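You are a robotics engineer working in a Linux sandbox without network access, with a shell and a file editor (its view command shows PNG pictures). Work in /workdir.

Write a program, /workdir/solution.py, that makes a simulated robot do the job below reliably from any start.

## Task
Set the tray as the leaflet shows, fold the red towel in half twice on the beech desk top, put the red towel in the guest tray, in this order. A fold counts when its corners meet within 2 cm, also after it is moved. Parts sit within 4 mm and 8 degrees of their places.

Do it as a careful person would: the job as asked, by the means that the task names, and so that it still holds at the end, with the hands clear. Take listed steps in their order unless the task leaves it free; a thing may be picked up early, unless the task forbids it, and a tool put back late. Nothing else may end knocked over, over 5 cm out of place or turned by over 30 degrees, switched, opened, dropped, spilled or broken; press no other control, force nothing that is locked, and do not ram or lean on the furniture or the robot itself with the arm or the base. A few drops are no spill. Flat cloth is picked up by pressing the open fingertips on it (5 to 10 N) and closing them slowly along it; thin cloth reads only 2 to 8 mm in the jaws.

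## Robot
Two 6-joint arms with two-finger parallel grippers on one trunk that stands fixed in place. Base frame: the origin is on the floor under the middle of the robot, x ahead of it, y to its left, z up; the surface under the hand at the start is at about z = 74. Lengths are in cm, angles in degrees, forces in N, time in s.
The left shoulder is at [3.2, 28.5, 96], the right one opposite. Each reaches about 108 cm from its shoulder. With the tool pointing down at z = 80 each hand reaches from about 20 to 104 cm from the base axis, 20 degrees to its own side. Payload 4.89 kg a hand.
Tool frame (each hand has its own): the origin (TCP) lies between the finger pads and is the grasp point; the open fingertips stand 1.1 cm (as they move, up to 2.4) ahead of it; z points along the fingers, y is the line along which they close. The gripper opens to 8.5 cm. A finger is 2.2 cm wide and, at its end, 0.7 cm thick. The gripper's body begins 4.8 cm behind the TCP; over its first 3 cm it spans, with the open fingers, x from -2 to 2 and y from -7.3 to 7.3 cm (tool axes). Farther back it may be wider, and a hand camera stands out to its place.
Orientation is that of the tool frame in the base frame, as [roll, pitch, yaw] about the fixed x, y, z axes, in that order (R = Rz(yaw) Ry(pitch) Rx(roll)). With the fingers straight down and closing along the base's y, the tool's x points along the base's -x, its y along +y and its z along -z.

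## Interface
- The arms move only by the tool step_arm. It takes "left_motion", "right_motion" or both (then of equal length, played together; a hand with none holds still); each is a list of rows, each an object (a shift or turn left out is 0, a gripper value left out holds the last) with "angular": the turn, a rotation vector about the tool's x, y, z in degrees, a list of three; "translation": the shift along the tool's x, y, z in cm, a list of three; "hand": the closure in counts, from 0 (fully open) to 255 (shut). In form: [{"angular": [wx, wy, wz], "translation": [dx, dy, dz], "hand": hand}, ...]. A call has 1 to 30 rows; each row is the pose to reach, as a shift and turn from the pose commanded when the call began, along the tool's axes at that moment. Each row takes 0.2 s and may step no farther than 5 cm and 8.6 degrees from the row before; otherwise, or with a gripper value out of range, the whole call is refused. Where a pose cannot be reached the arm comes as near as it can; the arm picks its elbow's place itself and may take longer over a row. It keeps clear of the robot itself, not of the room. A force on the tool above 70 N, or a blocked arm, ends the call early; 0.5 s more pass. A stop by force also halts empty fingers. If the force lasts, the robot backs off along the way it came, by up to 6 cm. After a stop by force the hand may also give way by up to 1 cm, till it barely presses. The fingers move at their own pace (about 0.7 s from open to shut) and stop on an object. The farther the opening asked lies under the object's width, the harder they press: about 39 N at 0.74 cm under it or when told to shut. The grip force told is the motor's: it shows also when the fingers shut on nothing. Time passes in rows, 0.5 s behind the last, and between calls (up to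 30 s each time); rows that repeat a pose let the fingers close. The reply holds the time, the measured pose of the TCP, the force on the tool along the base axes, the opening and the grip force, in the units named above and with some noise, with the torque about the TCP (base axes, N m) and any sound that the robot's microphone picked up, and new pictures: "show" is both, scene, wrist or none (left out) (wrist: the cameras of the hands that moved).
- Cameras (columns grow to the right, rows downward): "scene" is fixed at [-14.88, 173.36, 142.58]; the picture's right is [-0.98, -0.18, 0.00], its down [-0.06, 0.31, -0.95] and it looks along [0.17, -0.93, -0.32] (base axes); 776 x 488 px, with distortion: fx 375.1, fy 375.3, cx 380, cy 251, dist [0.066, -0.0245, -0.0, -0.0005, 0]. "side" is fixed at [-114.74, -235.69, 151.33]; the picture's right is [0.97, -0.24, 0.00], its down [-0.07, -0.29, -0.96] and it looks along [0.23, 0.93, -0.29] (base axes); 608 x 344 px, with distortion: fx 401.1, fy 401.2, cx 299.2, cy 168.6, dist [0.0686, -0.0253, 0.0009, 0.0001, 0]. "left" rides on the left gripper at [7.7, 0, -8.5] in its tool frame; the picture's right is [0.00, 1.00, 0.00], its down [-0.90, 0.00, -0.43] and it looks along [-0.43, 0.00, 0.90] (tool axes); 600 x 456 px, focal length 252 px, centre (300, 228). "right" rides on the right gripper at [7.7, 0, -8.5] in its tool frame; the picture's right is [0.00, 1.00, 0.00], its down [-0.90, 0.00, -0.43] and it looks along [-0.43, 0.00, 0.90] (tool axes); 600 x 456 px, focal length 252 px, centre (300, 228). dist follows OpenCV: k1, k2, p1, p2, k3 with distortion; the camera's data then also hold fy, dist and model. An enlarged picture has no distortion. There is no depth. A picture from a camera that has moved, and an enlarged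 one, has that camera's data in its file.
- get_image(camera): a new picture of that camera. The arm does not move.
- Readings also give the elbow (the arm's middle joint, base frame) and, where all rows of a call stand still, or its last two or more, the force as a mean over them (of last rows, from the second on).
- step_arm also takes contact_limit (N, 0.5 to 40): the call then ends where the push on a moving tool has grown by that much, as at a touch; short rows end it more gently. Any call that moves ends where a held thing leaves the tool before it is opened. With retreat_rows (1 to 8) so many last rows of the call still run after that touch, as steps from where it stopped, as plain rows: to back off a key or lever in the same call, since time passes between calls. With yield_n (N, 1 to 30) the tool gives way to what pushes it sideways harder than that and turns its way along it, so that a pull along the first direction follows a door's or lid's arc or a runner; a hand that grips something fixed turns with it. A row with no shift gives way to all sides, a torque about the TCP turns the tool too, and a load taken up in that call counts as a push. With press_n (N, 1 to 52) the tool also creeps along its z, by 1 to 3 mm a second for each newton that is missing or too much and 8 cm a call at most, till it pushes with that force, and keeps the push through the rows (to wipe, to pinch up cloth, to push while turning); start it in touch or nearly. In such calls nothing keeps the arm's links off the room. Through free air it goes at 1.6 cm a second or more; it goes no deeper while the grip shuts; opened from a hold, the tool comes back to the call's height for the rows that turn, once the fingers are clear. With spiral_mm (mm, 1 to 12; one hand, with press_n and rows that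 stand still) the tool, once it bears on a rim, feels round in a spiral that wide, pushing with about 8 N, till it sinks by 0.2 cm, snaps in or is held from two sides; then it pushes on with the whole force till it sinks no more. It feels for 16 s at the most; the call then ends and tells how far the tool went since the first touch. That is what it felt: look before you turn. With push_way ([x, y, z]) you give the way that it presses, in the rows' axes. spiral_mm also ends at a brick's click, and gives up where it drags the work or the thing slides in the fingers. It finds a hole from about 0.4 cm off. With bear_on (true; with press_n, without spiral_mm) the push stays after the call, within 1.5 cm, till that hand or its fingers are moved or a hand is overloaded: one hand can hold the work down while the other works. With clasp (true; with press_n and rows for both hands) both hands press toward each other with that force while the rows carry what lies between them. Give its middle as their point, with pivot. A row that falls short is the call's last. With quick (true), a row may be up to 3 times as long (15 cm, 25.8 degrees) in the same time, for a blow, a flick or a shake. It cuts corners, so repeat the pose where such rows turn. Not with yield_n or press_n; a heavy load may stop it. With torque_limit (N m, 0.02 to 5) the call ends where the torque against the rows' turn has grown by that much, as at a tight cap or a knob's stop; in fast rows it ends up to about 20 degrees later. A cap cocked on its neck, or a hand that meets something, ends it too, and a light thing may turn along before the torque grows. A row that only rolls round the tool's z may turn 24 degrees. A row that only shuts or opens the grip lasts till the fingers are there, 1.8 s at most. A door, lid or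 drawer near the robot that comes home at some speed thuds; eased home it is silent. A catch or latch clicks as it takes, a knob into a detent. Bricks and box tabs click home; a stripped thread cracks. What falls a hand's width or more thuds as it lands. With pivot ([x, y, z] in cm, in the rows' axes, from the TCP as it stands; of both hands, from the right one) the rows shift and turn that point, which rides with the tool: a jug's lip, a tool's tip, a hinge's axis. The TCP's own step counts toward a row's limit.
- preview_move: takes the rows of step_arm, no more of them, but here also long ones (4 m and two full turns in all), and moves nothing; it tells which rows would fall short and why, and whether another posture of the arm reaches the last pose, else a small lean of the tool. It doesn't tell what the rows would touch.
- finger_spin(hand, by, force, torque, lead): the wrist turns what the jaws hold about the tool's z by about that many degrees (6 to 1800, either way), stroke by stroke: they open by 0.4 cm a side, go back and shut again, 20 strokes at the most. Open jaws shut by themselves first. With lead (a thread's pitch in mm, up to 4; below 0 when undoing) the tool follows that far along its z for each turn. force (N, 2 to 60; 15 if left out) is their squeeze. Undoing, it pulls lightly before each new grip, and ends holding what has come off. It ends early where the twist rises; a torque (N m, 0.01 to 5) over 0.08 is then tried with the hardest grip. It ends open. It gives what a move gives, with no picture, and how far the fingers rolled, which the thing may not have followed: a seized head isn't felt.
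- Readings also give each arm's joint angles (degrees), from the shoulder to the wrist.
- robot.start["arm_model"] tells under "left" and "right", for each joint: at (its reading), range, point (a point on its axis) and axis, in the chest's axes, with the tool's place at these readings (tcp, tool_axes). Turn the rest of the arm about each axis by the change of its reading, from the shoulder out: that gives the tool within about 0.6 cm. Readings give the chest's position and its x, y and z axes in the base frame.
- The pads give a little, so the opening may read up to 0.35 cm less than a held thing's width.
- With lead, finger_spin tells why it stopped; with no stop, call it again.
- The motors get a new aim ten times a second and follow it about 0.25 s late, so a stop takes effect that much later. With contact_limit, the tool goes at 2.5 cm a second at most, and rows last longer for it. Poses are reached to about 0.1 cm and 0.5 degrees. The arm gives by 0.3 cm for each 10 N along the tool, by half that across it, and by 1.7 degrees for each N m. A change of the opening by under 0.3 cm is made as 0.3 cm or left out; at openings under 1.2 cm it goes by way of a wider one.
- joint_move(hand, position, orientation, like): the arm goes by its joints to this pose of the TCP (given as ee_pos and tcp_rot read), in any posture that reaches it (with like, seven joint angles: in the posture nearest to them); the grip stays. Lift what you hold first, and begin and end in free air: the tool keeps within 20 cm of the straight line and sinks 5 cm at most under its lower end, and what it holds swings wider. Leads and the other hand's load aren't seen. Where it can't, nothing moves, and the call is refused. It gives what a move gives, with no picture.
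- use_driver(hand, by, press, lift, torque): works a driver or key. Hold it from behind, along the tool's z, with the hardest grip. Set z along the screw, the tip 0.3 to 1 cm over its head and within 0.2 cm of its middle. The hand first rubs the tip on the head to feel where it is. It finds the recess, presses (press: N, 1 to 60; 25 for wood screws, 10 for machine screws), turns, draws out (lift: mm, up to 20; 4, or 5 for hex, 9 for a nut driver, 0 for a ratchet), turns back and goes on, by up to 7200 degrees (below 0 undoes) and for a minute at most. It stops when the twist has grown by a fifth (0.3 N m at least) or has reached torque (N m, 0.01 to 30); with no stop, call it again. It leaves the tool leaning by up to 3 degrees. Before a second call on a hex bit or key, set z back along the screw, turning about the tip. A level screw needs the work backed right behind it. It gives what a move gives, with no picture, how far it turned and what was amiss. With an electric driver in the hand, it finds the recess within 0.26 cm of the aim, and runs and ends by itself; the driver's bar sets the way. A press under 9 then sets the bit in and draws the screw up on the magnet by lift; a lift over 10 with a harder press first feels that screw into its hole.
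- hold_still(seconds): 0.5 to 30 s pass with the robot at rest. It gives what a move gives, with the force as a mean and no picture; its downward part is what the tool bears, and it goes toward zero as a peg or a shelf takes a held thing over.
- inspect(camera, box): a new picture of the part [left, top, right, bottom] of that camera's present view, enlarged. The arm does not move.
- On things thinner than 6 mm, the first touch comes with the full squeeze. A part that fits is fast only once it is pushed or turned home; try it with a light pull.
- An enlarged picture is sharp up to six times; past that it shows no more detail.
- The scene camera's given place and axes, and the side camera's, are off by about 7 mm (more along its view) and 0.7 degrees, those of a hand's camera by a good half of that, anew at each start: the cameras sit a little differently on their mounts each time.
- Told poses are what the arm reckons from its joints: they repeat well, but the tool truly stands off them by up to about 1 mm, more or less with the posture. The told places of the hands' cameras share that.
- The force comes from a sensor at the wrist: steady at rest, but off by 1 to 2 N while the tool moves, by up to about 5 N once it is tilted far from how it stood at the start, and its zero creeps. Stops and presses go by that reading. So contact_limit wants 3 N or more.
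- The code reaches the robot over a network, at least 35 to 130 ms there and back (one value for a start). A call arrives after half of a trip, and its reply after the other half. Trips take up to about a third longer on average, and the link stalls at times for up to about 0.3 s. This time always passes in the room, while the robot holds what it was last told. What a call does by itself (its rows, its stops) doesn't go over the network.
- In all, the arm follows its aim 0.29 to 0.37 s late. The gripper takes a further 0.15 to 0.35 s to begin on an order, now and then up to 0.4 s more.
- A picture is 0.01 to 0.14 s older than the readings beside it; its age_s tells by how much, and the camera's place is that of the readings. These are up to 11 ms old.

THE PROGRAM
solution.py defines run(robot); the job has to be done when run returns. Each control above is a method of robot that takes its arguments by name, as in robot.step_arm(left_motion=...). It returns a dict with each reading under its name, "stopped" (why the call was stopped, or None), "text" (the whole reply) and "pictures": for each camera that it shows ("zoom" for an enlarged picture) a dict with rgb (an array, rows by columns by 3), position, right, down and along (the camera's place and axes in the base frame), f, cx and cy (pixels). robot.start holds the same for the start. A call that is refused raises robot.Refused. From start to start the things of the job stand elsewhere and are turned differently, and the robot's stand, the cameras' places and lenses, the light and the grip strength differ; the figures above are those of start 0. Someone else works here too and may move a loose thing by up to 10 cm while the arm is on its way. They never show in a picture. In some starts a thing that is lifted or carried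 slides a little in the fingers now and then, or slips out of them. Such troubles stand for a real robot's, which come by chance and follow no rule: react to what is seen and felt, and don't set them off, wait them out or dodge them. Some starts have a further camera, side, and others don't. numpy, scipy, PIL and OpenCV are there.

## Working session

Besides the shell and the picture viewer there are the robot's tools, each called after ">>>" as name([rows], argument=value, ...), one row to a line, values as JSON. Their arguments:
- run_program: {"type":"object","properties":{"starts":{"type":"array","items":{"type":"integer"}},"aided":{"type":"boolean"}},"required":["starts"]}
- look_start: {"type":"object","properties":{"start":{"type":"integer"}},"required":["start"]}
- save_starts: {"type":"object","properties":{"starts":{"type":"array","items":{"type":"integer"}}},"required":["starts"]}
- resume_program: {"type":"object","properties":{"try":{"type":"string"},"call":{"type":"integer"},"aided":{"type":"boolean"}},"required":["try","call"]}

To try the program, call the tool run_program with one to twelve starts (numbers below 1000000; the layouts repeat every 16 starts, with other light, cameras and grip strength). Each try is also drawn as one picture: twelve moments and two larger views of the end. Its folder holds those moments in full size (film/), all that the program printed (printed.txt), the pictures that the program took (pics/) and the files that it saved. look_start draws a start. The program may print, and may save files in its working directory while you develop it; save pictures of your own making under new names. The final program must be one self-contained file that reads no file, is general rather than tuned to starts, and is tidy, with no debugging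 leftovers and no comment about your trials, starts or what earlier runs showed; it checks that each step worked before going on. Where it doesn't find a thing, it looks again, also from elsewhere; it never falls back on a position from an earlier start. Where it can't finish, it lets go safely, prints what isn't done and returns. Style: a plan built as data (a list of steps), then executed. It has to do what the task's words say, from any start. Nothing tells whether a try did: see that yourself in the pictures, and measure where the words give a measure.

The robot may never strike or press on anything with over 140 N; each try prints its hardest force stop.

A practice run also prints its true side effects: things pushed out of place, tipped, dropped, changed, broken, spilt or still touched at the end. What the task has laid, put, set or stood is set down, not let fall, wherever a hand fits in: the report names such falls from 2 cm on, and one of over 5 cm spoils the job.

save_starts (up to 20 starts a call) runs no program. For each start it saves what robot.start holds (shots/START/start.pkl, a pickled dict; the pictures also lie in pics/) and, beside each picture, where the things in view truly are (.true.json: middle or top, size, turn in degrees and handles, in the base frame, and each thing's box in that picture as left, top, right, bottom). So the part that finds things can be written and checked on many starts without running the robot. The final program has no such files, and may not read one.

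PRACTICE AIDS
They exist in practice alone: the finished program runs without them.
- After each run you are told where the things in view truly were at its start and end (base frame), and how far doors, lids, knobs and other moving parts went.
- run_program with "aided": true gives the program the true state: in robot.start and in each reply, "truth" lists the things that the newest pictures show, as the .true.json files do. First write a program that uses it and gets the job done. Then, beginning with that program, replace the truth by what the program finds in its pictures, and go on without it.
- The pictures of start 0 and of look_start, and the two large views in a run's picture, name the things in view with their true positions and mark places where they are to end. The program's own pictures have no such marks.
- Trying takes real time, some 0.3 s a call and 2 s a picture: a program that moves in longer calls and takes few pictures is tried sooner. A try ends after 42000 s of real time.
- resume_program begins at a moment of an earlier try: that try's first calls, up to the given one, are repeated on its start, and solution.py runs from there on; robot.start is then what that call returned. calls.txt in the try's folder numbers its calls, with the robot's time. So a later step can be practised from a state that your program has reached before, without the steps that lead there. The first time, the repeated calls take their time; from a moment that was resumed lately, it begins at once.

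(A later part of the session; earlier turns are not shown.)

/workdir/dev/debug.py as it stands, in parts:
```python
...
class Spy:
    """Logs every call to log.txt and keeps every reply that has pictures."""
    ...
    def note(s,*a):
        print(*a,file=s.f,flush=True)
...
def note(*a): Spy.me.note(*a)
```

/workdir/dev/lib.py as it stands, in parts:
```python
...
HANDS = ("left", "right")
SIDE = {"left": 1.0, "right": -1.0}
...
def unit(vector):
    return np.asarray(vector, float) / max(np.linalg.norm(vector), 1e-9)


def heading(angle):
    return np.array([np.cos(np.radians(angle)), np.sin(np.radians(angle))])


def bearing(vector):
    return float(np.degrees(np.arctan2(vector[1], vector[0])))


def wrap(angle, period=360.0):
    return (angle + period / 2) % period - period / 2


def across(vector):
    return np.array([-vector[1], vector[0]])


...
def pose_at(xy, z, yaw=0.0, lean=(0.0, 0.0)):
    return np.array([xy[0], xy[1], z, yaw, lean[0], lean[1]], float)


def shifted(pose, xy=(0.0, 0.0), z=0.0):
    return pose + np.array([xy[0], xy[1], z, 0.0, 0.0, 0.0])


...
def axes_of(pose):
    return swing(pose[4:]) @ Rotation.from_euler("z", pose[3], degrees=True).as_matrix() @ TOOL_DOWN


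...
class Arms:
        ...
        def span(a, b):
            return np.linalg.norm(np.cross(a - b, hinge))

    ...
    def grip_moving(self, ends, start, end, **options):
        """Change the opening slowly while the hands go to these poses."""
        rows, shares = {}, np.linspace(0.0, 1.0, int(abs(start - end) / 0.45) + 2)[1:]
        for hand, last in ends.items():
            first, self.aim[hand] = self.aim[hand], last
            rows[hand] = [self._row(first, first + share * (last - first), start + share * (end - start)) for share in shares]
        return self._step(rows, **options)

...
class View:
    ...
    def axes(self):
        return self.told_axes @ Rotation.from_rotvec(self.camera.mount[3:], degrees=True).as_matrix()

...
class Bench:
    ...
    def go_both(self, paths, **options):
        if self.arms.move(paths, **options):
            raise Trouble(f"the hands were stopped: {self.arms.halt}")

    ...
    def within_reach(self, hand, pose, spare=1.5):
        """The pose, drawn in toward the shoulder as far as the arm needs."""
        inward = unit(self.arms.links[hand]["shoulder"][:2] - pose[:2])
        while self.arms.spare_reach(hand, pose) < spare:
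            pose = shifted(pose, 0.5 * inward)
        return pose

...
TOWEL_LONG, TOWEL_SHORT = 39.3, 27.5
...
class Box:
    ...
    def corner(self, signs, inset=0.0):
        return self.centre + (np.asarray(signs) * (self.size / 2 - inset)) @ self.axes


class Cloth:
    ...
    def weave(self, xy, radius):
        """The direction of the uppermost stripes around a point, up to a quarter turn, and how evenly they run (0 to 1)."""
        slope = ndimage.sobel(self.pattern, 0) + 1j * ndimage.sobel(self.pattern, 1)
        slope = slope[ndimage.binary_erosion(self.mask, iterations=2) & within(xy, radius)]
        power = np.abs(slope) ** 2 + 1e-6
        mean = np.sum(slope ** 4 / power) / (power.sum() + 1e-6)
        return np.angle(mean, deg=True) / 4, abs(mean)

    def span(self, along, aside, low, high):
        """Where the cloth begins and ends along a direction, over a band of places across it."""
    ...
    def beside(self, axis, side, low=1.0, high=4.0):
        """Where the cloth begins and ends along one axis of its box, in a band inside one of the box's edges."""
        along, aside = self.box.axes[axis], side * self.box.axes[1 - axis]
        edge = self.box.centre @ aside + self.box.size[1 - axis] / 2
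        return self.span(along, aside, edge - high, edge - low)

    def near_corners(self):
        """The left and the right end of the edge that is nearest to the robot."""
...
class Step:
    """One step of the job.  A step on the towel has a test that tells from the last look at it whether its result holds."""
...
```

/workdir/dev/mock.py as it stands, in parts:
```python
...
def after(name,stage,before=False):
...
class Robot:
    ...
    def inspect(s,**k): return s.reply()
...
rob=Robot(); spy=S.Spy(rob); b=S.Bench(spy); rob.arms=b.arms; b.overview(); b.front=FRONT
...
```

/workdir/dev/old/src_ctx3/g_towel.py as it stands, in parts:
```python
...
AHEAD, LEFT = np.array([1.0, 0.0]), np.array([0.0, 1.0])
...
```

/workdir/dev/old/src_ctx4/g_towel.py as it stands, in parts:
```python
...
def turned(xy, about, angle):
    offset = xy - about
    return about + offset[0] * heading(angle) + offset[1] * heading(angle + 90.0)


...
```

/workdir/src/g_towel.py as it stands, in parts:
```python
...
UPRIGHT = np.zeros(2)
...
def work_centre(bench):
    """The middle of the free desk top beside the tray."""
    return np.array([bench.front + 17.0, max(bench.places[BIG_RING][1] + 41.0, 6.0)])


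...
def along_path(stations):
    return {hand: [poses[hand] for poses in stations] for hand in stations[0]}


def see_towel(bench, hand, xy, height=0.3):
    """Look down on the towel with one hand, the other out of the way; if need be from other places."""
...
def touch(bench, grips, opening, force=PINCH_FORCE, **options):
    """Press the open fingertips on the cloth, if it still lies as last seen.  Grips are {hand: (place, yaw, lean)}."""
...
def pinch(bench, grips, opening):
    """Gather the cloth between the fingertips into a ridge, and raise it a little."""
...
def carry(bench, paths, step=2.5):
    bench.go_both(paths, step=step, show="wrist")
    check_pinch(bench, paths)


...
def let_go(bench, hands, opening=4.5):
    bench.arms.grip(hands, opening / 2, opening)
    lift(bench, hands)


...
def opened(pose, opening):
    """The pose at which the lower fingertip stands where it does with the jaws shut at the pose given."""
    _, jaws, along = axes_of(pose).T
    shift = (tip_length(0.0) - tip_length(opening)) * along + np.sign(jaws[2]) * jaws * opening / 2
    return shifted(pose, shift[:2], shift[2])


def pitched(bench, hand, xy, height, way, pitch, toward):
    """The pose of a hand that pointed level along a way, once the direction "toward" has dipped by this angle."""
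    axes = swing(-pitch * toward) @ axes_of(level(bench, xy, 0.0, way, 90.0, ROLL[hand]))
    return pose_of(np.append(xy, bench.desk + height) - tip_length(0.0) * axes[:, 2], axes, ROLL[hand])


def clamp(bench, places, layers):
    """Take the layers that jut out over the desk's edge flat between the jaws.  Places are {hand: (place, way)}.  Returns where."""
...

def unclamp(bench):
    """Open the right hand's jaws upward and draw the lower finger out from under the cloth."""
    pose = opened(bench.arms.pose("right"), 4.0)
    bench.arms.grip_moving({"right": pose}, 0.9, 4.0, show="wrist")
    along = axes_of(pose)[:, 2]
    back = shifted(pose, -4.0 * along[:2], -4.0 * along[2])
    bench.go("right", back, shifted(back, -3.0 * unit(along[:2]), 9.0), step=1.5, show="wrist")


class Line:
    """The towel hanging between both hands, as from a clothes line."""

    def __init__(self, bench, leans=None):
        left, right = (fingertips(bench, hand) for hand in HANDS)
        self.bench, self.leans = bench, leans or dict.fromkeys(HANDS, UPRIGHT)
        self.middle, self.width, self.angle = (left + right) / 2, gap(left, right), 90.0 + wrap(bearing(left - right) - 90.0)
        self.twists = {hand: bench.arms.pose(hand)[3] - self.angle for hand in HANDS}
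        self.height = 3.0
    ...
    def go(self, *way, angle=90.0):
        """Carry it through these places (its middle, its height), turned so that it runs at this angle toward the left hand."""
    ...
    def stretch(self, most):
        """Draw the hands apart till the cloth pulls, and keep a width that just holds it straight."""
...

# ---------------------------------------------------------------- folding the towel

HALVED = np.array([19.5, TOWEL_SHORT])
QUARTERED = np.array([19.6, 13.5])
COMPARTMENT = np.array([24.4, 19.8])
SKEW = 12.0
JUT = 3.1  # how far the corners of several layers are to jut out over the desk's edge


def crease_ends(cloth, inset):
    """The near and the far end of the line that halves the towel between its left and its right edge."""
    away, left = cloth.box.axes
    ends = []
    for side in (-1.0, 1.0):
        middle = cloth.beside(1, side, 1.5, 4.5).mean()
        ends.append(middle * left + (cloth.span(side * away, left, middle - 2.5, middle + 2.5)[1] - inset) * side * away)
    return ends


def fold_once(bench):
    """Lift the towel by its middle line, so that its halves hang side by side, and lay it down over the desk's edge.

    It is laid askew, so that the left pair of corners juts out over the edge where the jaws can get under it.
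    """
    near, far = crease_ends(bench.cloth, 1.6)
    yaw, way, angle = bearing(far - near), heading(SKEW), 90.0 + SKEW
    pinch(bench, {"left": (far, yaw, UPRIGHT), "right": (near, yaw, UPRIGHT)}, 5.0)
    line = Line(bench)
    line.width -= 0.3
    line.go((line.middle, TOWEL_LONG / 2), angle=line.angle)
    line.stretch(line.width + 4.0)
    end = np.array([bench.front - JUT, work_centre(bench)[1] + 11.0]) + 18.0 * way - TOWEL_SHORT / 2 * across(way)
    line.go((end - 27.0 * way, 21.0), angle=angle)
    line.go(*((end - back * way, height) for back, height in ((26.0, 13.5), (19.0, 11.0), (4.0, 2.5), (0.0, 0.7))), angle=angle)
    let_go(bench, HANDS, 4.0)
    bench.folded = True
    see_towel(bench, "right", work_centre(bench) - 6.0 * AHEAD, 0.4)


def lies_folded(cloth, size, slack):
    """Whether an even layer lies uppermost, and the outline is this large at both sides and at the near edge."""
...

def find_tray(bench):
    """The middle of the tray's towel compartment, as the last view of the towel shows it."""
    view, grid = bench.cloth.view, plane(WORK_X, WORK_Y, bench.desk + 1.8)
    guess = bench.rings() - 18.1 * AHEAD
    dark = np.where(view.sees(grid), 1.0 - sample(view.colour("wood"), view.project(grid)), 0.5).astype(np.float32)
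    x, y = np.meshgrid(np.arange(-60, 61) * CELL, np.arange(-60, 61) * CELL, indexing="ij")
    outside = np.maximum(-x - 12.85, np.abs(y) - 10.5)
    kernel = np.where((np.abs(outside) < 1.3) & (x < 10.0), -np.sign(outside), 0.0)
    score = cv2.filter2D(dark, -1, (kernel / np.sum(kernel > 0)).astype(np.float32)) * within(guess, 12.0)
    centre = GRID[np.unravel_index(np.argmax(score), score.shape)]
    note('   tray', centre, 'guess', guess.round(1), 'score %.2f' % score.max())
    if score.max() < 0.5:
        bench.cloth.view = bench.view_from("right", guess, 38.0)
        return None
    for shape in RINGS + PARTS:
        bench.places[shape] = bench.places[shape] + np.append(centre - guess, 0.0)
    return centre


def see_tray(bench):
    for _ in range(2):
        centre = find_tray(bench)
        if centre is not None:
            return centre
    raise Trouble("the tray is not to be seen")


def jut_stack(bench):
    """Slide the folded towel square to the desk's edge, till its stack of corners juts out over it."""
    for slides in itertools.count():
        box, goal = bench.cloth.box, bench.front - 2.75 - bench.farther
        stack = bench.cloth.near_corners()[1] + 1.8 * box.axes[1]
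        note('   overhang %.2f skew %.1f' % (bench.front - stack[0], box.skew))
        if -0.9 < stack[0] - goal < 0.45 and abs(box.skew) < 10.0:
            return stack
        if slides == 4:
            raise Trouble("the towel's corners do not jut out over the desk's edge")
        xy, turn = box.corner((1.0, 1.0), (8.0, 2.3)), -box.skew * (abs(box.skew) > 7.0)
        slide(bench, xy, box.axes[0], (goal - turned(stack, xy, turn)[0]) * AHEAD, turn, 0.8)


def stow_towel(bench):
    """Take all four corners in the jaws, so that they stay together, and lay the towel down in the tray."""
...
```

```bash
cd /workdir && cat dev/debug.py dev/common.py dev/e_all.py dev/mock.py build.py dev/rep2.sh dev/c1.py dev/sh4.py
```

```text
import time, pickle, os
def truth(r):
    t=r.get('truth') or []
    if isinstance(t,dict): t=t.get('things',t)
    return {(x['name']+('_top' if 'top' in x else '')):x for x in t}
class Spy:
    """Logs every call to log.txt and keeps every reply that has pictures."""
    def __init__(s,robot):
        s.robot=robot; s.start=robot.start; s.Refused=robot.Refused; s.n=0; s.t0=time.time(); s.f=open('log.txt','a'); s.truth=truth(robot.start)
        Spy.me=s
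    def note(s,*a):
        print(*a,file=s.f,flush=True)
    def __getattr__(s,name):
        def call(**k):
            r=getattr(s.robot,name)(**k); s.n+=1
            line='#%d %.0fs %s'%(s.n,time.time()-s.t0,name)
            if 't' in r: line+=' t=%.1f'%r['t']
            for h in HANDS:
                if h+'_motion' in k and h+'_ee_pos' in r:
                    line+=' | %s%d %s %s F%s o%.2f g%.0f'%(h[0],len(k[h+'_motion']),r[h+'_ee_pos'],r[h+'_tcp_rot'],r[h+'_force'],r[h+'_opening'],r[h+'_grasp_force'])
            line+=' '+' '.join('%s=%s'%(a,b) for a,b in k.items() if 'motion' not in a)
            if r.get('stopped'): line+=' STOP '+r['stopped'][:70]
            extra=[l for l in r['text'].split('\n') if not l.startswith(('t:','left_','right_','chest','left joints','right joints','stopped')) and ' times; ' not in l and l.strip()]
            if extra: line+=' TEXT '+' / '.join(extra)[:300]
            s.note(line)
            if r.get('pictures'):
                pickle.dump(r,open('reply_%03d.pkl'%s.n,'wb'))
                T=truth(r); s.truth.update(T)
                t=T.get('red towel')
                if t and (t['own_corners']!=getattr(s,'was',None)):
                    s.was=t['own_corners']; s.note('      towel',t['own_corners'],t['lies_open'],t['top_z'])
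            return r
        return call
def note(*a): Spy.me.note(*a)
def dump(bench):
    pickle.dump(dict(desk=bench.desk,places={s.name:p for s,p in bench.places.items()},cams={h:(c.mount,c.tint) for h,c in bench.cameras.items()},wood=bench.wood,front=bench.front),open('state.pkl','wb'))
def resume(robot,d):
    bench=Bench.__new__(Bench); st=pickle.load(open(d+'/state.pkl','rb'))
    if 'arm_model' not in robot.start:
        s0=pickle.load(open('/workdir/shots/0/start.pkl','rb')); robot.start=dict(s0,**robot.start)
    bench.__init__(robot); bench.desk=st['desk']; bench.wood=st['wood']
    bench.front=st.get('front',57.3)
    for h,(m,t) in st['cams'].items(): bench.cameras[h].mount=m; bench.cameras[h].tint=t
    bench.places={s:st['places'][s.name] for s in PARTS+RINGS}; bench.seated=list(PARTS); dump(bench)
    return bench
def corners(): return np.array(Spy.me.truth['red towel']['own_corners'])
def snapshot(bench,hand,cloth):
    if cloth.share<0.02: return
    v=cloth.view; px=v.project(np.column_stack([cloth.points,np.full(len(cloth.points),bench.desk)])); lo,hi=px.min(0)-20,px.max(0)+20
    c=(lo+hi)/2; h=max((hi-lo)[0]/2,(hi-lo)[1]/2*600/456); h=np.array([h,h*456/600]); c=np.clip(c,h,v.size-h)
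    try: bench.robot.inspect(camera=hand,box=[int(x) for x in (*(c-h),*(c+h))])
    except Exception as e: note('zoom',e)
    if 'red towel' in Spy.me.truth:
        C=corners(); d=np.linalg.norm(C[:,None]-C[None],axis=-1); note('   TRUTH',str(C.tolist()).replace(' ',''),'sides %.1f %.1f / %.1f %.1f diag %.1f %.1f all %.2f'%(d[0,1],d[2,3],d[0,3],d[1,2],d[0,2],d[1,3],d.max()))
SETBACKS=4
_run=run
_spread=spread_towel
class Enough(Exception): pass
def spread_once(bench):
    if bench.folded and not REDO: raise Enough()
    _spread(bench)
REDO=False
PLAN=[Step(s.name,spread_once,s.holds) if s.action is _spread else s for s in PLAN]
def run(robot):
    try: _run(Spy(robot))
    except Enough: print('stopped instead of spreading again')
"""kinematic mock: flat synthetic pictures, checks rows and reach"""
import sys,os,pickle,numpy as np,cv2
from scipy.spatial.transform import Rotation as R
FRONT=float(sys.argv[1]); TY=float(sys.argv[2])
os.makedirs('/tmp/m_start%s'%sys.argv[3],exist_ok=True); os.chdir('/tmp/m_start%s'%sys.argv[3]); open('log.txt','w')
sys.path.insert(0,'/workdir'); import solution as S
sys.path.insert(0,'/workdir/dev'); from ik import Arm
IK={h:Arm(h) for h in S.HANDS}; POSES=[]
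K=8; xs=np.arange(30,130,1/K); ys=np.arange(-90,90,1/K); X,Y=np.meshgrid(xs,ys,indexing='ij')
def draw(polys):
    im=np.zeros(X.shape+(3,),np.uint8); im[:]=(190,140,85); im[X<FRONT]=(90,88,85); im[(abs(X-FRONT-22.3)<18.5)&(abs(Y-TY)<10.5)]=(45,45,45)
    for P,ang in polys:
        m=np.zeros(X.shape,np.uint8); cv2.fillPoly(m,[np.int32([((p[1]+90)*K,(p[0]-30)*K) for p in P])],1)
        c,s=np.cos(np.radians(ang)),np.sin(np.radians(ang)); w=((X*c+Y*s)%4.4<1)|((Y*c-X*s)%4.4<1)
        im[(m>0)&~w]=(150,40,32); im[(m>0)&w]=(175,125,105)
    return im
def box(c,a,b,t=0):
    u,v=S.heading(t),S.heading(t+90); return [(tuple(np.array(c)+i*a/2*u+j*b/2*v)) for i,j in((1,1),(1,-1),(-1,-1),(-1,1))],t
F=FRONT; Yc=max(TY+36.5,6); OV=float(sys.argv[4]) if len(sys.argv)>4 else 3.1
u,v=S.heading(12),S.heading(102); c1=np.array([F-OV,Yc+11])+9.75*u-13.75*v
IM={k:draw(s) for k,s in dict(start=[([(F+32,36),(F+14,42),(F+8,18),(F+18,14)],20)],
 trail=[([(F+17,Yc+27),(F+8,Yc+2),(F+16,Yc-16),(F+26,Yc+4)],30)],
 diag=[([(F+8,Yc+23.7),(F+8,Yc-23.7),(F+30.3,Yc-8)],-35),([(F+8,Yc+23.7),(F+8,Yc-23.7),(F+30.3,Yc+8)],35)],
 flat=[box((F+17,Yc),27.5,39.3)], half=[box(c1,19.5,27.5,12)], half2=[box(c1+(OV-3.1)*S.AHEAD,19.5,27.5,12)], quart=[box(c1-7*v,19.6,13.5,12)], jut=[box((F+6.7,c1[1]-6),19.6,13.5,-2)], tray=[box((F+16.7,TY),19.6,13.5)]).items()}
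def after(name,stage,before=False):
    f=getattr(S,name)
    def g(*a,**k):
        st=stage() if callable(stage) else stage
        if before: rob.next=st
        r=f(*a,**k)
        if not before: rob.stage=st
        return r
    setattr(S,name,g)
after('trail','trail'); after('lay_diagonal','diag'); after('lay_flat','flat'); after('fold_once','half',1); after('slide',lambda:'half2' if rob.stage=='half' else 'jut',1)
after('unclamp',lambda:'quart' if rob.stage[:4]=='half' else 'tray')
_see=S.see_towel
def see(*a,**k):
    if rob.next: rob.stage,rob.next=rob.next,None
    return _see(*a,**k)
S.see_towel=see
class Robot:
    Refused=ValueError
    def __init__(s):
        s.start=pickle.load(open('/workdir/shots/0/start.pkl','rb')); s.t=0; s.stage='start'; s.next=None; s.F={}
        s.p={h:np.array(s.start[h+'_ee_pos'],float) for h in S.HANDS}; s.R={h:R.from_euler('xyz',s.start[h+'_tcp_rot'],degrees=True).as_matrix() for h in S.HANDS}; s.o=dict.fromkeys(S.HANDS,8.5); s.worst={}
    def pic(s,h):
        A=s.R[h]; eye=s.p[h]+A@[7.7,0,-8.5]; ax=[A@np.array(v) for v in([0,1,0],[-.903,0,-.43],[-.43,0,.903])]
        u,v=np.meshgrid((np.arange(600)-299.5)/252,(np.arange(456)-227.5)/252); d=u[...,None]*ax[0]+v[...,None]*ax[1]+ax[2]
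        P=eye+d*((74-eye[2])/np.minimum(d[...,2:],-.01))
        return dict(rgb=cv2.remap(IM[s.stage],np.float32((P[...,1]+90)*K),np.float32((P[...,0]-30)*K),1,borderMode=cv2.BORDER_REPLICATE),position=eye,right=ax[0],down=ax[1],along=ax[2],f=252,cx=300,cy=228)
    def reply(s,hs=()):
        r=dict(t=round(s.t,1),stopped=None,text='',pictures={h:s.pic(h) for h in hs})
        for h in S.HANDS: r.update({h+'_ee_pos':s.p[h].round(2).tolist(),h+'_tcp_rot':R.from_matrix(s.R[h]).as_euler('xyz',degrees=True).round(1).tolist(),h+'_force':[0,0,s.F.get(h,0)],h+'_opening':max(s.o[h],.4),h+'_grasp_force':0})
        return r
    def inspect(s,**k): return s.reply()
    def get_image(s,camera): return s.reply([camera])
    def step_arm(s,show=None,**k):
        hs=[h for h in S.HANDS if h+'_motion' in k]; adv=False
        for h in hs:
            rows=k[h+'_motion'][:2 if 'contact_limit' in k else 99]; assert 1<=len(rows)<=30; p0,R0=s.p[h],s.R[h]; was=s.o[h]; worst=(99,)
            for r in rows:
                p=p0+R0@r['translation']; A=R0@R.from_rotvec(r['angular'],degrees=True).as_matrix()
                assert np.linalg.norm(p-s.p[h])<5 and np.degrees(R.from_matrix(s.R[h].T@A).magnitude())<8.6,(p-s.p[h])
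                s.p[h],s.R[h]=p,A
                a=IK[h]; a.solve(p,A); worst=min(worst,(round(a.margin.min() if a.err<0.3 else -99,1),int(a.margin.argmin()),p.round(1).tolist()))
                if 'hand' in r: s.o[h]=8.5*(1-r['hand']/255)
                lean=S.unit(A[:2,2])*np.degrees(np.arccos(min(1,-A[2,2]))); yaw=S.bearing((S.swing(lean).T@A@S.TOOL_DOWN)[:,0])
                sp=s.arms.spare_reach(h,S.pose_at(p,p[2],yaw,lean))
                if sp<0.4 or abs(yaw)>140: print('  !!',h,p.round(1),round(yaw),lean.round(),round(sp,1),'stage',s.stage)
            if worst[0]<5: print('  joint',h,worst,S.Spy.me.n+1,s.stage)
            s.F[h]=k.get('press_n',0)
            if 'press_n' in k: s.p[h][2]=74+S.tip_length(s.o[h])
            adv|=was<.5 and s.o[h]>2
        d=np.linalg.norm(s.p['left']-s.p['right']); POSES.append((S.Spy.me.n+1,{h:(s.p[h].copy(),s.R[h].copy(),s.o[h]) for h in S.HANDS}))
        if d<15: print('  close',round(d,1),s.p['left'].round(),s.p['right'].round(),s.stage)
        s.t+=.2*len(rows)+.7
        return dict(s.reply(hs if show else ()),stopped='touch' if 'contact_limit' in k else None)
rob=Robot(); spy=S.Spy(rob); b=S.Bench(spy); rob.arms=b.arms; b.overview(); b.front=FRONT
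b.places={x:np.array([FRONT+34.8,TY+(-4.5 if x not in(S.POT,S.SMALL_RING) else 4.9),74.5]) for x in S.PARTS+S.RINGS}
for st in S.PLAN[5:]:
    S.note('STEP',st.name); getattr(S,st.action.__name__.replace("spread_once","spread_towel"))(b); print(st.name,st.holds(b),round(rob.t))
S.free_hands(b)

pickle.dump(POSES,open('/workdir/dev/poses_%s.pkl'%sys.argv[3],'wb'))
"""usage: build.py [experiment file]: joins src/*.py (plus dev/debug.py and the experiment) into solution.py"""
import sys,glob
code=''.join(open(f).read() for f in sorted(glob.glob('/workdir/src/*.py')))
open('/workdir/dev/lib.py','w').write(code)
if len(sys.argv)>1:
    code+='\n\n'+open('/workdir/dev/debug.py').read()+'\n\n'+open('/workdir/dev/common.py').read()+'\n\n'+open(sys.argv[1]).read()
compile(code,'solution.py','exec')
open('/workdir/solution.py','w').write(code)
# rep2.sh RUN_start [from] : compact story
for d in "$@"; do echo "== $d"; sed -n "/STEP ${FROM:-smooth}/,\$p" /workdir/runs/$d/log.txt | grep -E "inspect|TRUTH|STEP|SETBACK|pinched|stretched|clamped|folded|flat\?|overhang|slide|stowed" | uniq | sed -E 's/ [0-9]+s inspect.*//; s/TRUTH \[\[.*\]\] sides//; s/ diag / d /; s/np.float[0-9]+//g; s/  +/ /g; s/\[ /[/g; s/ \]/]/g; s/^ //; s/share //; s/stretched to/str/' | cut -c1-100 | tr '\n' '|' | sed 's/|STEP/\nSTEP/g' | cut -c1-${W:-900} | head -${N:-40}; echo; done
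"""c1.py RUN_start...: which corners were pinched, and their state once the towel lies flat"""
from util import *
import ast
def fit(C):
    best=None
    for sg in (1,-1):
        M=np.array([[0,0],[27.6,0],[27.6,39.5],[0,39.5]])*[1,sg]
        for skip in range(4):
            k=[i for i in range(4) if i!=skip]; a,b=M[k]-M[k].mean(0),C[k,:2]-C[k,:2].mean(0)
            t=np.arctan2((a[:,0]*b[:,1]-a[:,1]*b[:,0]).sum(),(a*b).sum()); R=np.array([[np.cos(t),-np.sin(t)],[np.sin(t),np.cos(t)]])
            P=(M-M[k].mean(0))@R.T+C[k,:2].mean(0); e=np.linalg.norm(P-C[:,:2],axis=1)
            if best is None or e[k].sum()<best[0]: best=(e[k].sum(),e)
    return best[1]
if __name__=='__main__':
  for r in sys.argv[1:]:
    L=open('/workdir/runs/%s/log.txt'%r).read().split('\n'); C=None; out=[]; n=0
    for l in L:
        m=re.search(r'towel (\[\[.*\]\])',l)
        if m: C=np.array(ast.literal_eval(m.group(1)))
        m=re.search(r'touch (\w+) \[ *([-\d.]+) +([-\d.]+) *\]',l)
        if m and C is not None:
            d=np.linalg.norm(C[:,:2]-[float(m.group(2)),float(m.group(3))],axis=1); pend=(out.append('%s%d@%.1f'%(m.group(1)[0],d.argmin(),d.min())))
        if 'STEP smooth' in l: out.append('|SMOOTH')
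        if 'open?' in l and '|SMOOTH' not in out: out.append('/')
        if 'flat?' in l:
            out.append('-> err %s z %s'%(fit(C).round(1),(C[:,2]-74.1).round(1))); n+=1
            if n>1: break
        if 'STEP fold' in l: break
    print(r,' '.join(out))
"""sh4.py k cols dx dy RUN_start:n,n ...: rectified zooms centred on the towel"""
from util import *
k=float(sys.argv[1]); ims=[]; names=[]; dx,dy=map(int,sys.argv[3:5])
for a in sys.argv[5:]:
    r,ns=a.split(':'); d='/workdir/runs/'+r; log=open(d+'/log.txt').read()
    for n in ns.split(','):
        h=re.search(r'^#%s .*inspect.* camera=(\w+)'%n,log,re.M).group(1)
        v=view(d,int(n),h,key='zoom'); c=truth(v.reply)['red towel']['centre']; x0,y0=int(c[0]-dx/2),int(c[1]-dy/2)
        ims.append(rect(v,x0,x0+dx,y0,y0+dy,k=k,z=74.4)); names.append(r.split('start')[-1]+' #'+n)
mont(ims,'/workdir/view/a.png',int(sys.argv[2]),1.0,names)
```

```bash
cd /workdir && cp -r src dev/old/src_ctx8 && for s in 64 65 66 70 79; do grep -B3 "flat?" runs/052_start$s/log.txt | grep -E "TRUTH|flat" | tail -2 | cut -c1-220; done; cat dev/ik.py | head -50; cat dev/e_lay.py | head -40
```

```text
   TRUTH [[61.0,-10.1,75.5],[59.6,-9.2,74.1],[59.9,-9.6,74.2],[60.4,-10.0,74.1]] sides 2.2 0.6 / 1.5 0.5 diag 1.8 1.1 all 2.17
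   flat? share 0.22 [19.2 12.1] short [13.7 12.5 12.8 13.3]
   flat? share 0.98 [27.4 38.3] short [0.7 0.6 0.8 0.1]
   flat? share 0.98 [27.4 38.3] short [0.7 0.6 0.8 0.1]
   TRUTH [[62.0,-10.1,74.1],[60.1,-3.4,75.8],[61.2,-10.1,74.1],[60.8,-9.7,74.1]] sides 7.2 0.6 / 1.3 7.0 diag 0.8 6.6 all 7.17
   flat? share 0.24 [19.5 13.3] short [12.6 12.6 12.2 12.1]
   TRUTH [[66.6,11.7,74.1],[67.0,-8.3,74.1],[67.0,-8.9,74.2],[67.0,-8.9,75.0]] sides 20.0 0.8 / 20.6 0.6 diag 20.6 1.1 all 20.62
   flat? share 0.28 [19.3 15. ] short [12.6 12.8 11.7 11.9]
   TRUTH [[68.6,-9.7,74.6],[65.1,-10.0,74.2],[65.2,-10.8,74.9],[68.5,-9.9,74.5]] sides 3.5 3.4 / 0.2 1.1 diag 3.6 3.4 all 3.59
   flat? share 0.27 [20.7 14.6] short [12.1 12.  12.  12.4]
"""numeric IK on the arm model (dev only)"""
import numpy as np,pickle
from scipy.spatial.transform import Rotation as R
S0=pickle.load(open('/workdir/shots/0/start.pkl','rb'))
class Arm:
    def __init__(s,h):
        m=S0['arm_model'][h]; i=[0,1,3,4,5,6]; s.at=np.array(m['at'])[i]; s.rng=np.array(m['range'])[i]; s.pt=np.array(m['point'])[i]+S0['chest position']
        s.ax=np.array(m['axis'])[i]; s.ax/=np.linalg.norm(s.ax,axis=1)[:,None]; s.tcp=np.array(m['tcp'])+S0['chest position']; s.A=np.array(m['tool_axes']).T; s.q=s.at.copy()
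        u,_,v=np.linalg.svd(s.A); s.A=u@v
    def fk(s,q):
        M,t=np.eye(3),np.zeros(3); P=[];W=[]
        for a,p,d in zip(s.ax,s.pt,q-s.at):
            P.append(M@p+t); W.append(M@a); r=R.from_rotvec(a*d,degrees=True).as_matrix(); t=t+M@(p-r@p); M=M@r
        return M@s.tcp+t,M@s.A,np.array(P),np.array(W)
    def solve(s,p,A,n=30):
        for _ in range(n):
            x,B,P,W=s.fk(s.q); e=np.r_[p-x,30*R.from_matrix(A@B.T).as_rotvec()]
            if np.linalg.norm(e)<0.02: break
            J=np.r_[np.cross(W,x-P).T,30*W.T]; d=np.degrees(J.T@np.linalg.solve(J@J.T+0.5*np.eye(6),e)); s.q=s.q+d*min(1,15/np.abs(d).max())
        s.err=np.linalg.norm(e); s.margin=np.minimum(s.q-s.rng[:,0],s.rng[:,1]-s.q); s.P=P
        return s.q
SETBACKS=4
_run=run
def scene_zoom(bench,xyz,half=22.0):
    try:
        p=Spy.me.start['pictures']['scene']; A=np.array([p['right'],p['down'],p['along']]); l=A@(np.array(xyz)-p['position'])
        c=np.array([p['cx'],p['cy']])+p['f']*l[:2]/l[2]; h=np.array([1.4,1.0])*half*p['f']/l[2]
        bench.robot.inspect(camera='scene',box=[int(x) for x in (*(c-h),*(c+h))])
    except Exception as e: note('zoom',repr(e))
VARIANTS=[(65.,0.,3.0,2.5,1),(97.,0.,1.0,0.5,0),(90.,0.,1.5,1.5,1),(75.,25.,2.5,1.5,1)]
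def stow_towel(bench):
    stack = jut_stack(bench)
    box, tray = bench.cloth.box, see_tray(bench)
    start = clamp(bench, {"right": (stack, box.axes[0])}, 4)["right"]
    lever = box.axes @ (box.corner((1.0, 0.0), QUARTERED[0] / 2) - start)
    way, end = unit(lever), tray - lever
    hang = way @ (lever + QUARTERED / 2) + 0.5
    def pose(xy, height, pitch, ahead=AHEAD):
        return pitched(bench, "right", xy, height, ahead, pitch, turned(way, UPRIGHT, bearing(ahead)))
    rise = ((1.5, 5.0, 25.0), (6.0, 13.0, 45.0), (11.0, hang + 3.0, 65.0))
    path=[pose(start + out * way @ box.axes, height, pitch, box.axes[0]) for out, height, pitch in rise]
    first=int(abs(Spy.me.start['left_ee_pos'][0]*100+Spy.me.start['right_ee_pos'][1]*100))%4
    for k in range(4):
        v=(first+k)%4; P,Y,back,drag,steep=VARIANTS[v]
        note('   VARIANT',v)
        carry(bench, {"right": path+[pose(end + (hang - back) * way+drag*AHEAD, hang + 3.5, P,heading(Y))]})
        scene_zoom(bench,(*tray,bench.desk+11))
        if steep: descent=((hang-back,hang+0.5,P,Y,1),(hang-back-6.5,hang-5.0,0.7*P+15,Y,1),(6.0,10.5,0.3*P+35,0.4*Y,1),(1.2,4.8,50.,0.,1),(0.0,1.6,50.,0.,0))
        else: descent=((hang-back,hang+0.5,P,Y,1),(0.5*hang,0.78*hang,0.7*P+15,Y,1),(2.8,7.5,52.,0.,1),(0.0,1.6,50.,0.,0))
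        carry(bench, {"right": [pose(end + out * way+d*drag*AHEAD, height, pitch,heading(y)) for out, height, pitch,y,d in descent]}, step=2.0)
        scene_zoom(bench,(*tray,bench.desk+3),14.0)
        path=[pose(end+out*way,height,pitch) for out,height,pitch in ((3.0,7.0,50.),(8.0,15.0,55.),(13.0,hang+3.0,65.))]
    unclamp(bench)
    see_towel(bench, "right", tray, 1.3)
PLAN=[Step(s.name,stow_towel,s.holds) if s.holds is is_stowed else s for s in PLAN]
_spread=spread_towel
class Enough(Exception): pass
def spread_once(bench):
    if bench.folded and not REDO: raise Enough()
    _spread(bench)
REDO=False
```

```bash
cd /workdir && for d in runs/036_* runs/052_*; do echo -n "$d "; awk '/STEP fold it in half$/{exit} /TRUTH/{t=$0} /flat\?/{f=$0} END{print t, f}' $d/log.txt | sed 's/  */ /g' | cut -c1-200; done
```

```text
runs/036_start52  TRUTH [[59.6,-13.0,74.1],[87.1,-14.0,74.4],[88.5,25.0,75.3],[61.2,26.4,74.5]] sides 27.5 27.3 / 39.4 39.0 diag 47.8 48.0 all 47.99 flat? share 1.00 [27.3 38.9] short [-0.4 0.5 0.5 0. ]
runs/036_start54  
runs/036_start58  TRUTH [[86.1,-13.7,74.1],[58.7,-12.9,74.1],[59.7,26.7,74.5],[87.1,25.4,74.2]] sides 27.4 27.4 / 39.1 39.6 diag 48.3 47.7 all 48.26 flat? share 1.00 [27.2 39.2] short [ 0.6 -0. 0.3 0.2]
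runs/036_start59  TRUTH [[87.5,25.9,74.9],[60.7,25.2,74.6],[61.2,-14.2,74.1],[88.9,-13.2,74.1]] sides 26.8 27.7 / 39.1 39.4 diag 48.0 47.6 all 47.96 flat? share 0.99 [27.1 38.8] short [0.1 0.6 0.2 0.4]
runs/036_start60  
runs/036_start61  TRUTH [[60.8,-13.1,74.1],[88.3,-13.3,74.3],[89.0,25.3,74.5],[62.4,26.3,74.1]] sides 27.5 26.6 / 39.4 38.6 diag 47.6 47.3 all 47.64 flat? share 0.99 [27.1 39. ] short [0.2 1. 0.6 0.2]
runs/052_start64  TRUTH [[86.7,-13.3,74.4],[59.6,-13.7,74.2],[59.2,25.4,74.6],[86.2,25.8,75.0]] sides 27.1 27.0 / 39.1 39.1 diag 47.5 47.6 all 47.63 flat? share 1.00 [27.3 39.1] short [0.2 0.5 0.2 0.4]
runs/052_start65  TRUTH [[63.4,27.0,74.1],[90.0,24.2,75.2],[88.4,-13.5,74.6],[61.4,-12.3,74.1]] sides 26.8 27.0 / 39.4 37.7 diag 47.6 46.4 all 47.60 flat? share 0.98 [27.4 38.3] short [0.7 0.6 0.8 0.1]
runs/052_start66  TRUTH [[60.5,-14.8,74.2],[88.0,-13.8,74.5],[87.1,24.7,75.4],[60.5,24.9,74.1]] sides 27.5 26.6 / 39.7 38.5 diag 47.6 47.5 all 47.64 flat? share 0.99 [27.2 38.9] short [-0.1 0.6 0.4 0.6]
runs/052_start67  TRUTH [[88.0,-13.4,74.3],[63.5,-10.7,75.4],[61.4,26.6,74.5],[89.1,25.5,74.1]] sides 24.7 27.7 / 38.9 37.4 diag 48.0 44.4 all 48.04 flat? share 0.99 [27.2 39. ] short [0.6 0. 2.2 0.3]
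runs/052_start70  TRUTH [[91.5,-13.9,74.1],[63.9,-14.1,74.1],[63.4,25.4,74.1],[91.0,25.6,74.1]] sides 27.6 27.6 / 39.5 39.5 diag 48.3 48.1 all 48.31 flat? share 1.00 [27.2 39. ] short [0.4 0.2 0.2 0.3]
runs/052_start79  TRUTH [[91.4,-14.2,74.6],[63.9,-12.7,74.2],[66.3,27.0,74.7],[93.7,25.0,74.1]] sides 27.5 27.5 / 39.3 39.8 diag 48.2 48.1 all 48.24 flat? share 1.00 [27.1 39.3] short [ 0.5 0.2 0.2 -0. ]
```

```bash
cd /workdir
python - <<'E'
import re
s=open('src/g_towel.py').read()
i=s.index("# ---------------------------------------------------------------- folding the towel")
head=s[:i]
j=s.index("def find_tray(bench):"); k=s.index("def jut_stack(bench):")
tray=s[j:k]
new='''# ---------------------------------------------------------------- folding the towel

HALVED = np.array([TOWEL_SHORT, 19.5])
QUARTERED = np.array([13.5, 19.6])
COMPARTMENT = np.array([24.4, 19.8])
JUT = 2.8  # how far several layers are to jut out over the desk's edge


def crease_ends(cloth, inset):
    """The near and the far end of the line that halves the towel between its left and its right edge."""
    away, left = cloth.box.axes
    ends = []
    for side in (-1.0, 1.0):
        middle = cloth.beside(1, side, 1.5, 4.5).mean()
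        ends.append(middle * left + (cloth.span(side * away, left, middle - 2.5, middle + 2.5)[1] - inset) * side * away)
    return ends


def fold_once(bench):
    """Lift the towel by its middle line, so that its halves hang side by side, and lay it down toward the left.

    Its near end is laid out over the desk's edge, where the jaws can get under it.
    """
    near, far = crease_ends(bench.cloth, 1.6)
    yaw = bearing(far - near)
    pinch(bench, {"left": (far, yaw, UPRIGHT), "right": (near, yaw, UPRIGHT)}, 5.0)
    line = Line(bench)
    line.width -= 0.3
    line.go((line.middle, TOWEL_LONG / 2), angle=line.angle)
    line.stretch(line.width + 4.0)
    end = np.array([bench.front - JUT + TOWEL_SHORT / 2, work_centre(bench)[1] + 9.0])
    line.go((end - 27.0 * LEFT, 21.0), angle=0.0)
    line.go(*((end - back * LEFT, height) for back, height in ((25.0, 18.5), (12.0, 10.5), (4.0, 2.5), (0.0, 0.7))), angle=0.0)
    let_go(bench, HANDS, 4.0)
    bench.folded = True
    see_towel(bench, "right", end - 9.0 * LEFT, 0.4)


def lies_folded(cloth, size, slack):
    """Whether an even layer lies uppermost, and the outline is this large along each of its edges."""
    sizes = np.array([[np.ptp(cloth.beside(axis, side)) for axis in (0, 1)] for side in (1.0, -1.0)])
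    note('   folded? share %.3f' % cloth.share, cloth.box.centre.round(1), cloth.box.size.round(1), round(cloth.box.skew, 1), sizes.T.ravel().round(1), 'even %.2f' % cloth.weave(cloth.box.centre, 25.0)[1])
    return np.abs(sizes - size).max() < slack and cloth.weave(cloth.box.centre, 25.0)[1] > 0.43


def is_halved(bench):
    return lies_folded(bench.cloth, HALVED, 1.5)


def slide(bench, xy, crest, shift, turn, height):
    """Press on the crest of a crease, which ties the layers together, and slide and turn the towel by it.

    The cloth gives a little before it follows, so the hand goes that much farther.
    """
    note('   slide', xy.round(1), np.round(shift, 1), round(turn, 1))
    centre = turned(bench.cloth.box.centre, xy, turn) + shift
    touch(bench, {"right": (xy, wrap(bearing(crest) + 45.0, 180.0) + 45.0, UPRIGHT)}, 7.5)
    pose = bench.arms.pose("right")
    bench.go("right", pose_at(pose[:2] + shift + 0.6 * unit(shift), pose[2], pose[3] + turn + 5.0 * np.sign(turn), pose[4:]), step=0.8, press_n=6.0)
    see_towel(bench, "right", centre, height)


def far_edge(cloth):
    """Where the far edge lies, along the towel, at its left and at its right side."""
    return {hand: cloth.beside(0, SIDE[hand], 2.0, 6.0)[1] + 0.15 for hand in HANDS}


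def near_grips(cloth):
    """The places where the hands are to take the halved towel's near end.  That end droops, so it is reckoned from the far one."""
    (away, left), far = cloth.box.axes, far_edge(cloth)
    right_edge, left_edge = cloth.beside(1, -1.0, 3.0, 7.0)
    return {hand: (far[hand] - TOWEL_SHORT) * away + aside * left for hand, aside in zip(HANDS, (left_edge - 2.2, right_edge + 1.6))}


def fold_twice(bench):
    """Take the near end in the jaws, let the far end swing under and out over the desk's edge, and lay the near end on it."""
    arms, away = bench.arms, bench.cloth.box.axes[0]
    edge = near_grips(bench.cloth)
    note('   overhang', [round(bench.front - xy[0], 2) for xy in edge.values()])
    grips = clamp(bench, {hand: (edge[hand], away) for hand in HANDS}, 2)
    depth = {hand: (grips[hand] - edge[hand]) @ away for hand in HANDS}
    half = (grips["left"] - grips["right"]) @ across(away) / 2 - 0.1
    ends = {hand: np.array([bench.front - JUT, work_centre(bench)[1] - 3.0 + SIDE[hand] * half]) for hand in HANDS}

    def station(out, height, pitch, drawn, hanging=0.0):
        """The near end so far out from where it is to lie; the cloth is drawn ahead (1), back (-1), or hangs."""
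        return {hand: pitched(bench, hand, ends[hand] + (out - drawn * depth[hand]) * AHEAD, height - hanging * depth[hand], AHEAD, pitch, AHEAD)
                for hand in HANDS}

    rise = [{hand: pitched(bench, hand, grips[hand] + out * away, height, away, pitch, away) for hand in HANDS}
            for out, height, pitch in ((1.5, 5.0, 25.0), (6.0, 15.0, 50.0))]
    carry(bench, along_path(rise + [station(8.0, 30.5, 80.0, 0.0, 1.0)]))
    carry(bench, along_path([station(-2.5, 30.5, 80.0, 0.0, 1.0)]))
    carry(bench, along_path([station(0.0, 24.5, 80.0, 0.0, 1.0), station(16.0, 11.5, 80.0, 0.8, 0.6), station(TOWEL_SHORT - DRAWN, 1.5, 90.0, 1.0)]))
    carry(bench, along_path([station(22.5, 6.0, 88.0, 0.7), station(13.5, 9.0, 80.0, 0.0)]))
    carry(bench, along_path([station(5.0, 6.0, 60.0, -0.7), station(1.5, 2.5, 45.0, -1.0), station(BIAS, 0.9, PITCH, -1.0)]), step=1.5)
    unclamp(bench, HANDS)
    see_towel(bench, "right", ends["right"] + (7.0, 8.0), 0.8)


DRAWN, BIAS, PITCH = 0.4, 0.0, 45.0


def is_quartered(bench):
    return lies_folded(bench.cloth, QUARTERED, 1.7)


# ---------------------------------------------------------------- laying the towel in the tray

'''+tray+'''def stow_towel(bench):
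    """Take all four corners in the jaws, so that they stay together, and lay the towel down lengthwise in the tray."""
    box, tray = bench.cloth.box, see_tray(bench)
    stack = bench.cloth.near_corners()[1] + 1.5 * box.axes[1]
    start = clamp(bench, {"right": (stack - 0.0, heading(box.skew + SLANT))}, 4)["right"]
    lever = box.axes @ (box.corner((1.0, -1.0), QUARTERED * (0.5, 0.5)) - start)
    end = tray + across(lever)
    hang = unit(lever) @ (lever + QUARTERED / 2) + 0.5

    def pose(xy, out, height, pitch, turn):
        toward = heading(bearing(lever) + turn)
        return pitched(bench, "right", xy + out * toward, height, heading(SLANT + turn), pitch, toward)

    rise = ((1.5, 5.0, 25.0), (6.0, 13.0, 45.0), (9.0, hang + 3.0, 70.0))
    descent = ((hang - 1.0, hang + 0.5, 70.0), (hang - 7.5, hang - 5.0, 64.0), (8.0, 10.5, 56.0), (3.0, 4.8, 50.0), (0.0, 1.6, 50.0))
    carry(bench, {"right": [pose(start, *state, box.skew) for state in rise] + [pose(end, hang - 1.0, hang + 3.5, 70.0, -90.0)]})
    carry(bench, {"right": [pose(end, *state, -90.0) for state in descent]}, step=2.0)
    unclamp(bench, ["right"])
    see_towel(bench, "right", tray, 1.3)


SLANT = 15.0


def is_stowed(bench):
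    reach = np.abs(bench.cloth.points - see_tray(bench)).max(axis=0)
    note('   stowed?', reach)
    return lies_folded(bench.cloth, QUARTERED[::-1], 4.5) and np.all(reach < COMPARTMENT / 2 + 0.8)
'''
a=head.index("def unclamp(bench):"); b=head.index("class Line:")
head=head[:a]+'''def unclamp(bench, hands):
    """Open the jaws upward and draw the lower fingers level out from under the cloth."""
    poses = {hand: opened(bench.arms.pose(hand), 3.5) for hand in hands}
    bench.arms.grip_moving(poses, 0.9, 3.5, show="wrist")
    back = {hand: -unit(axes_of(pose)[:2, 2]) for hand, pose in poses.items()}
    bench.go_both({hand: [shifted(poses[hand], out * back[hand], z) for out, z in ((2.8, 0.0), (4.5, 2.5), (6.0, 11.0))] for hand in hands},
                  step=1.5, show="wrist")


'''+head[b:]
open('src/g_towel.py','w').write(head+new)

m=open('dev/mock.py').read()
m=m.replace("u,v=S.heading(12),S.heading(102); c1=np.array([F-OV,Yc+11])+9.75*u-13.75*v","")
m=re.sub(r"half=\[box\(c1,19.5,27.5,12\)\].*?tray=\[","half=[box((F-2.8+13.75,Yc),27.5,19.5,1)], quart=[box((F-2.8+6.75,Yc-3),13.5,19.6)], tray=[",m)
m=m.replace("; after('slide',lambda:'half2' if rob.stage=='half' else 'jut',1)","")
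open('dev/mock.py','w').write(m)
E
python build.py dev/e_all.py && python dev/mock.py 57.3 -45 1; python dev/mock.py 62.3 -30.5 2; python dev/mock.py 57.3 -30.5 3
```

```text
spread the towel out True 76
smooth its corners True 113
fold it in half True 136
fold it in half again True 171
  !! right [59.3  3.5 99.7] 141 [47. -9.] 29.0 stage quart
lay it in the tray True 203
spread the towel out True 76
smooth its corners True 113
fold it in half True 136
fold it in half again True 171
  !! right [64.1  3.3 99.6] 141 [48. -9.] 26.3 stage quart
  !! right [ 87.6 -30.8 100.5] 57 [ -6. -45.] 0.0 stage quart
  !! right [ 88.6 -32.4 100.5] 53 [ -8. -47.] -1.5 stage quart
  !! right [ 88.9 -32.9 100.5] 52 [ -9. -48.] -2.0 stage quart
  joint right (-99, 2, [88.6, -32.4, 100.5]) 83 quart
  !! right [ 88.9 -32.9  98.6] 52 [ -9. -47.] -1.5 stage quart
  !! right [ 88.4 -32.6  97. ] 51 [ -9. -48.] -0.6 stage quart
  joint right (-99, 2, [88.4, -32.6, 97.0]) 84 quart
lay it in the tray True 201
spread the towel out True 76
smooth its corners True 113
fold it in half True 136
fold it in half again True 171
  !! right [59.2  3.5 99.6] 141 [47. -9.] 29.1 stage quart
lay it in the tray True 201
```

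```bash
cd /workdir && python - <<'E'
s=open('src/g_towel.py').read()
s=s.replace('''        return pitched(bench, "right", xy + out * toward, height, heading(SLANT + turn), pitch, toward)
''','''        return bench.within_reach("right", pitched(bench, "right", xy + out * toward, height, heading(SLANT + turn), pitch, toward))
''').replace("SLANT = 15.0","SLANT = 22.0")
open('src/g_towel.py','w').write(s)
E
cat > dev/e_all.py <<'E'
SETBACKS=3
_run=run
_spread=spread_towel
class Enough(Exception): pass
def spread_once(bench):
    if (bench.folded or getattr(bench,'nspread',0)>2) and not REDO: raise Enough()
    bench.nspread=getattr(bench,'nspread',0)+1
    _spread(bench)
REDO=False
PLAN=[Step(s.name,spread_once,s.holds) if s.action is _spread else s for s in PLAN]
def scene_zoom(bench,xyz,half=22.0):
    try:
        p=Spy.me.start['pictures']['scene']; A=np.array([p['right'],p['down'],p['along']]); l=A@(np.array(xyz)-p['position'])
        c=np.array([p['cx'],p['cy']])+p['f']*l[:2]/l[2]; h=np.array([1.4,1.0])*half*p['f']/l[2]
        bench.robot.inspect(camera='scene',box=[int(x) for x in (*(c-h),*(c+h))])
    except Exception as e: note('zoom',repr(e))
_carry=carry
def carry(bench,paths,**k):
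    _carry(bench,paths,**k)
    if bench.folded:
        p=bench.arms.pose('right'); scene_zoom(bench,(p[0],p[1],(p[2]+bench.desk)/2),max(16.0,(p[2]-bench.desk)/2+8))
_turn=turn_over
def turn_over(bench):
    bench.nturn=getattr(bench,'nturn',0)+1
    if bench.nturn>4: raise Enough()
    _turn(bench)
def run(robot):
    try: _run(Spy(robot))
    except Enough: print('stopped instead of spreading again')
E
python build.py dev/e_all.py && python dev/mock.py 62.3 -30.5 2;  python dev/mock.py 62.3 -45 2
```

```text
spread the towel out True 76
smooth its corners True 113
fold it in half True 136
fold it in half again True 171
  !! right [64.4  3.3 99.8] 142 [41. -4.] 25.7 stage quart
lay it in the tray True 202
spread the towel out True 76
smooth its corners True 113
fold it in half True 136
fold it in half again True 171
  !! right [64.1  2.7 97.7] 140 [44. -1.] 28.1 stage quart
  !! right [ 64.5   3.4 100.1] 142 [41. -5.] 25.3 stage quart
lay it in the tray True 203
```

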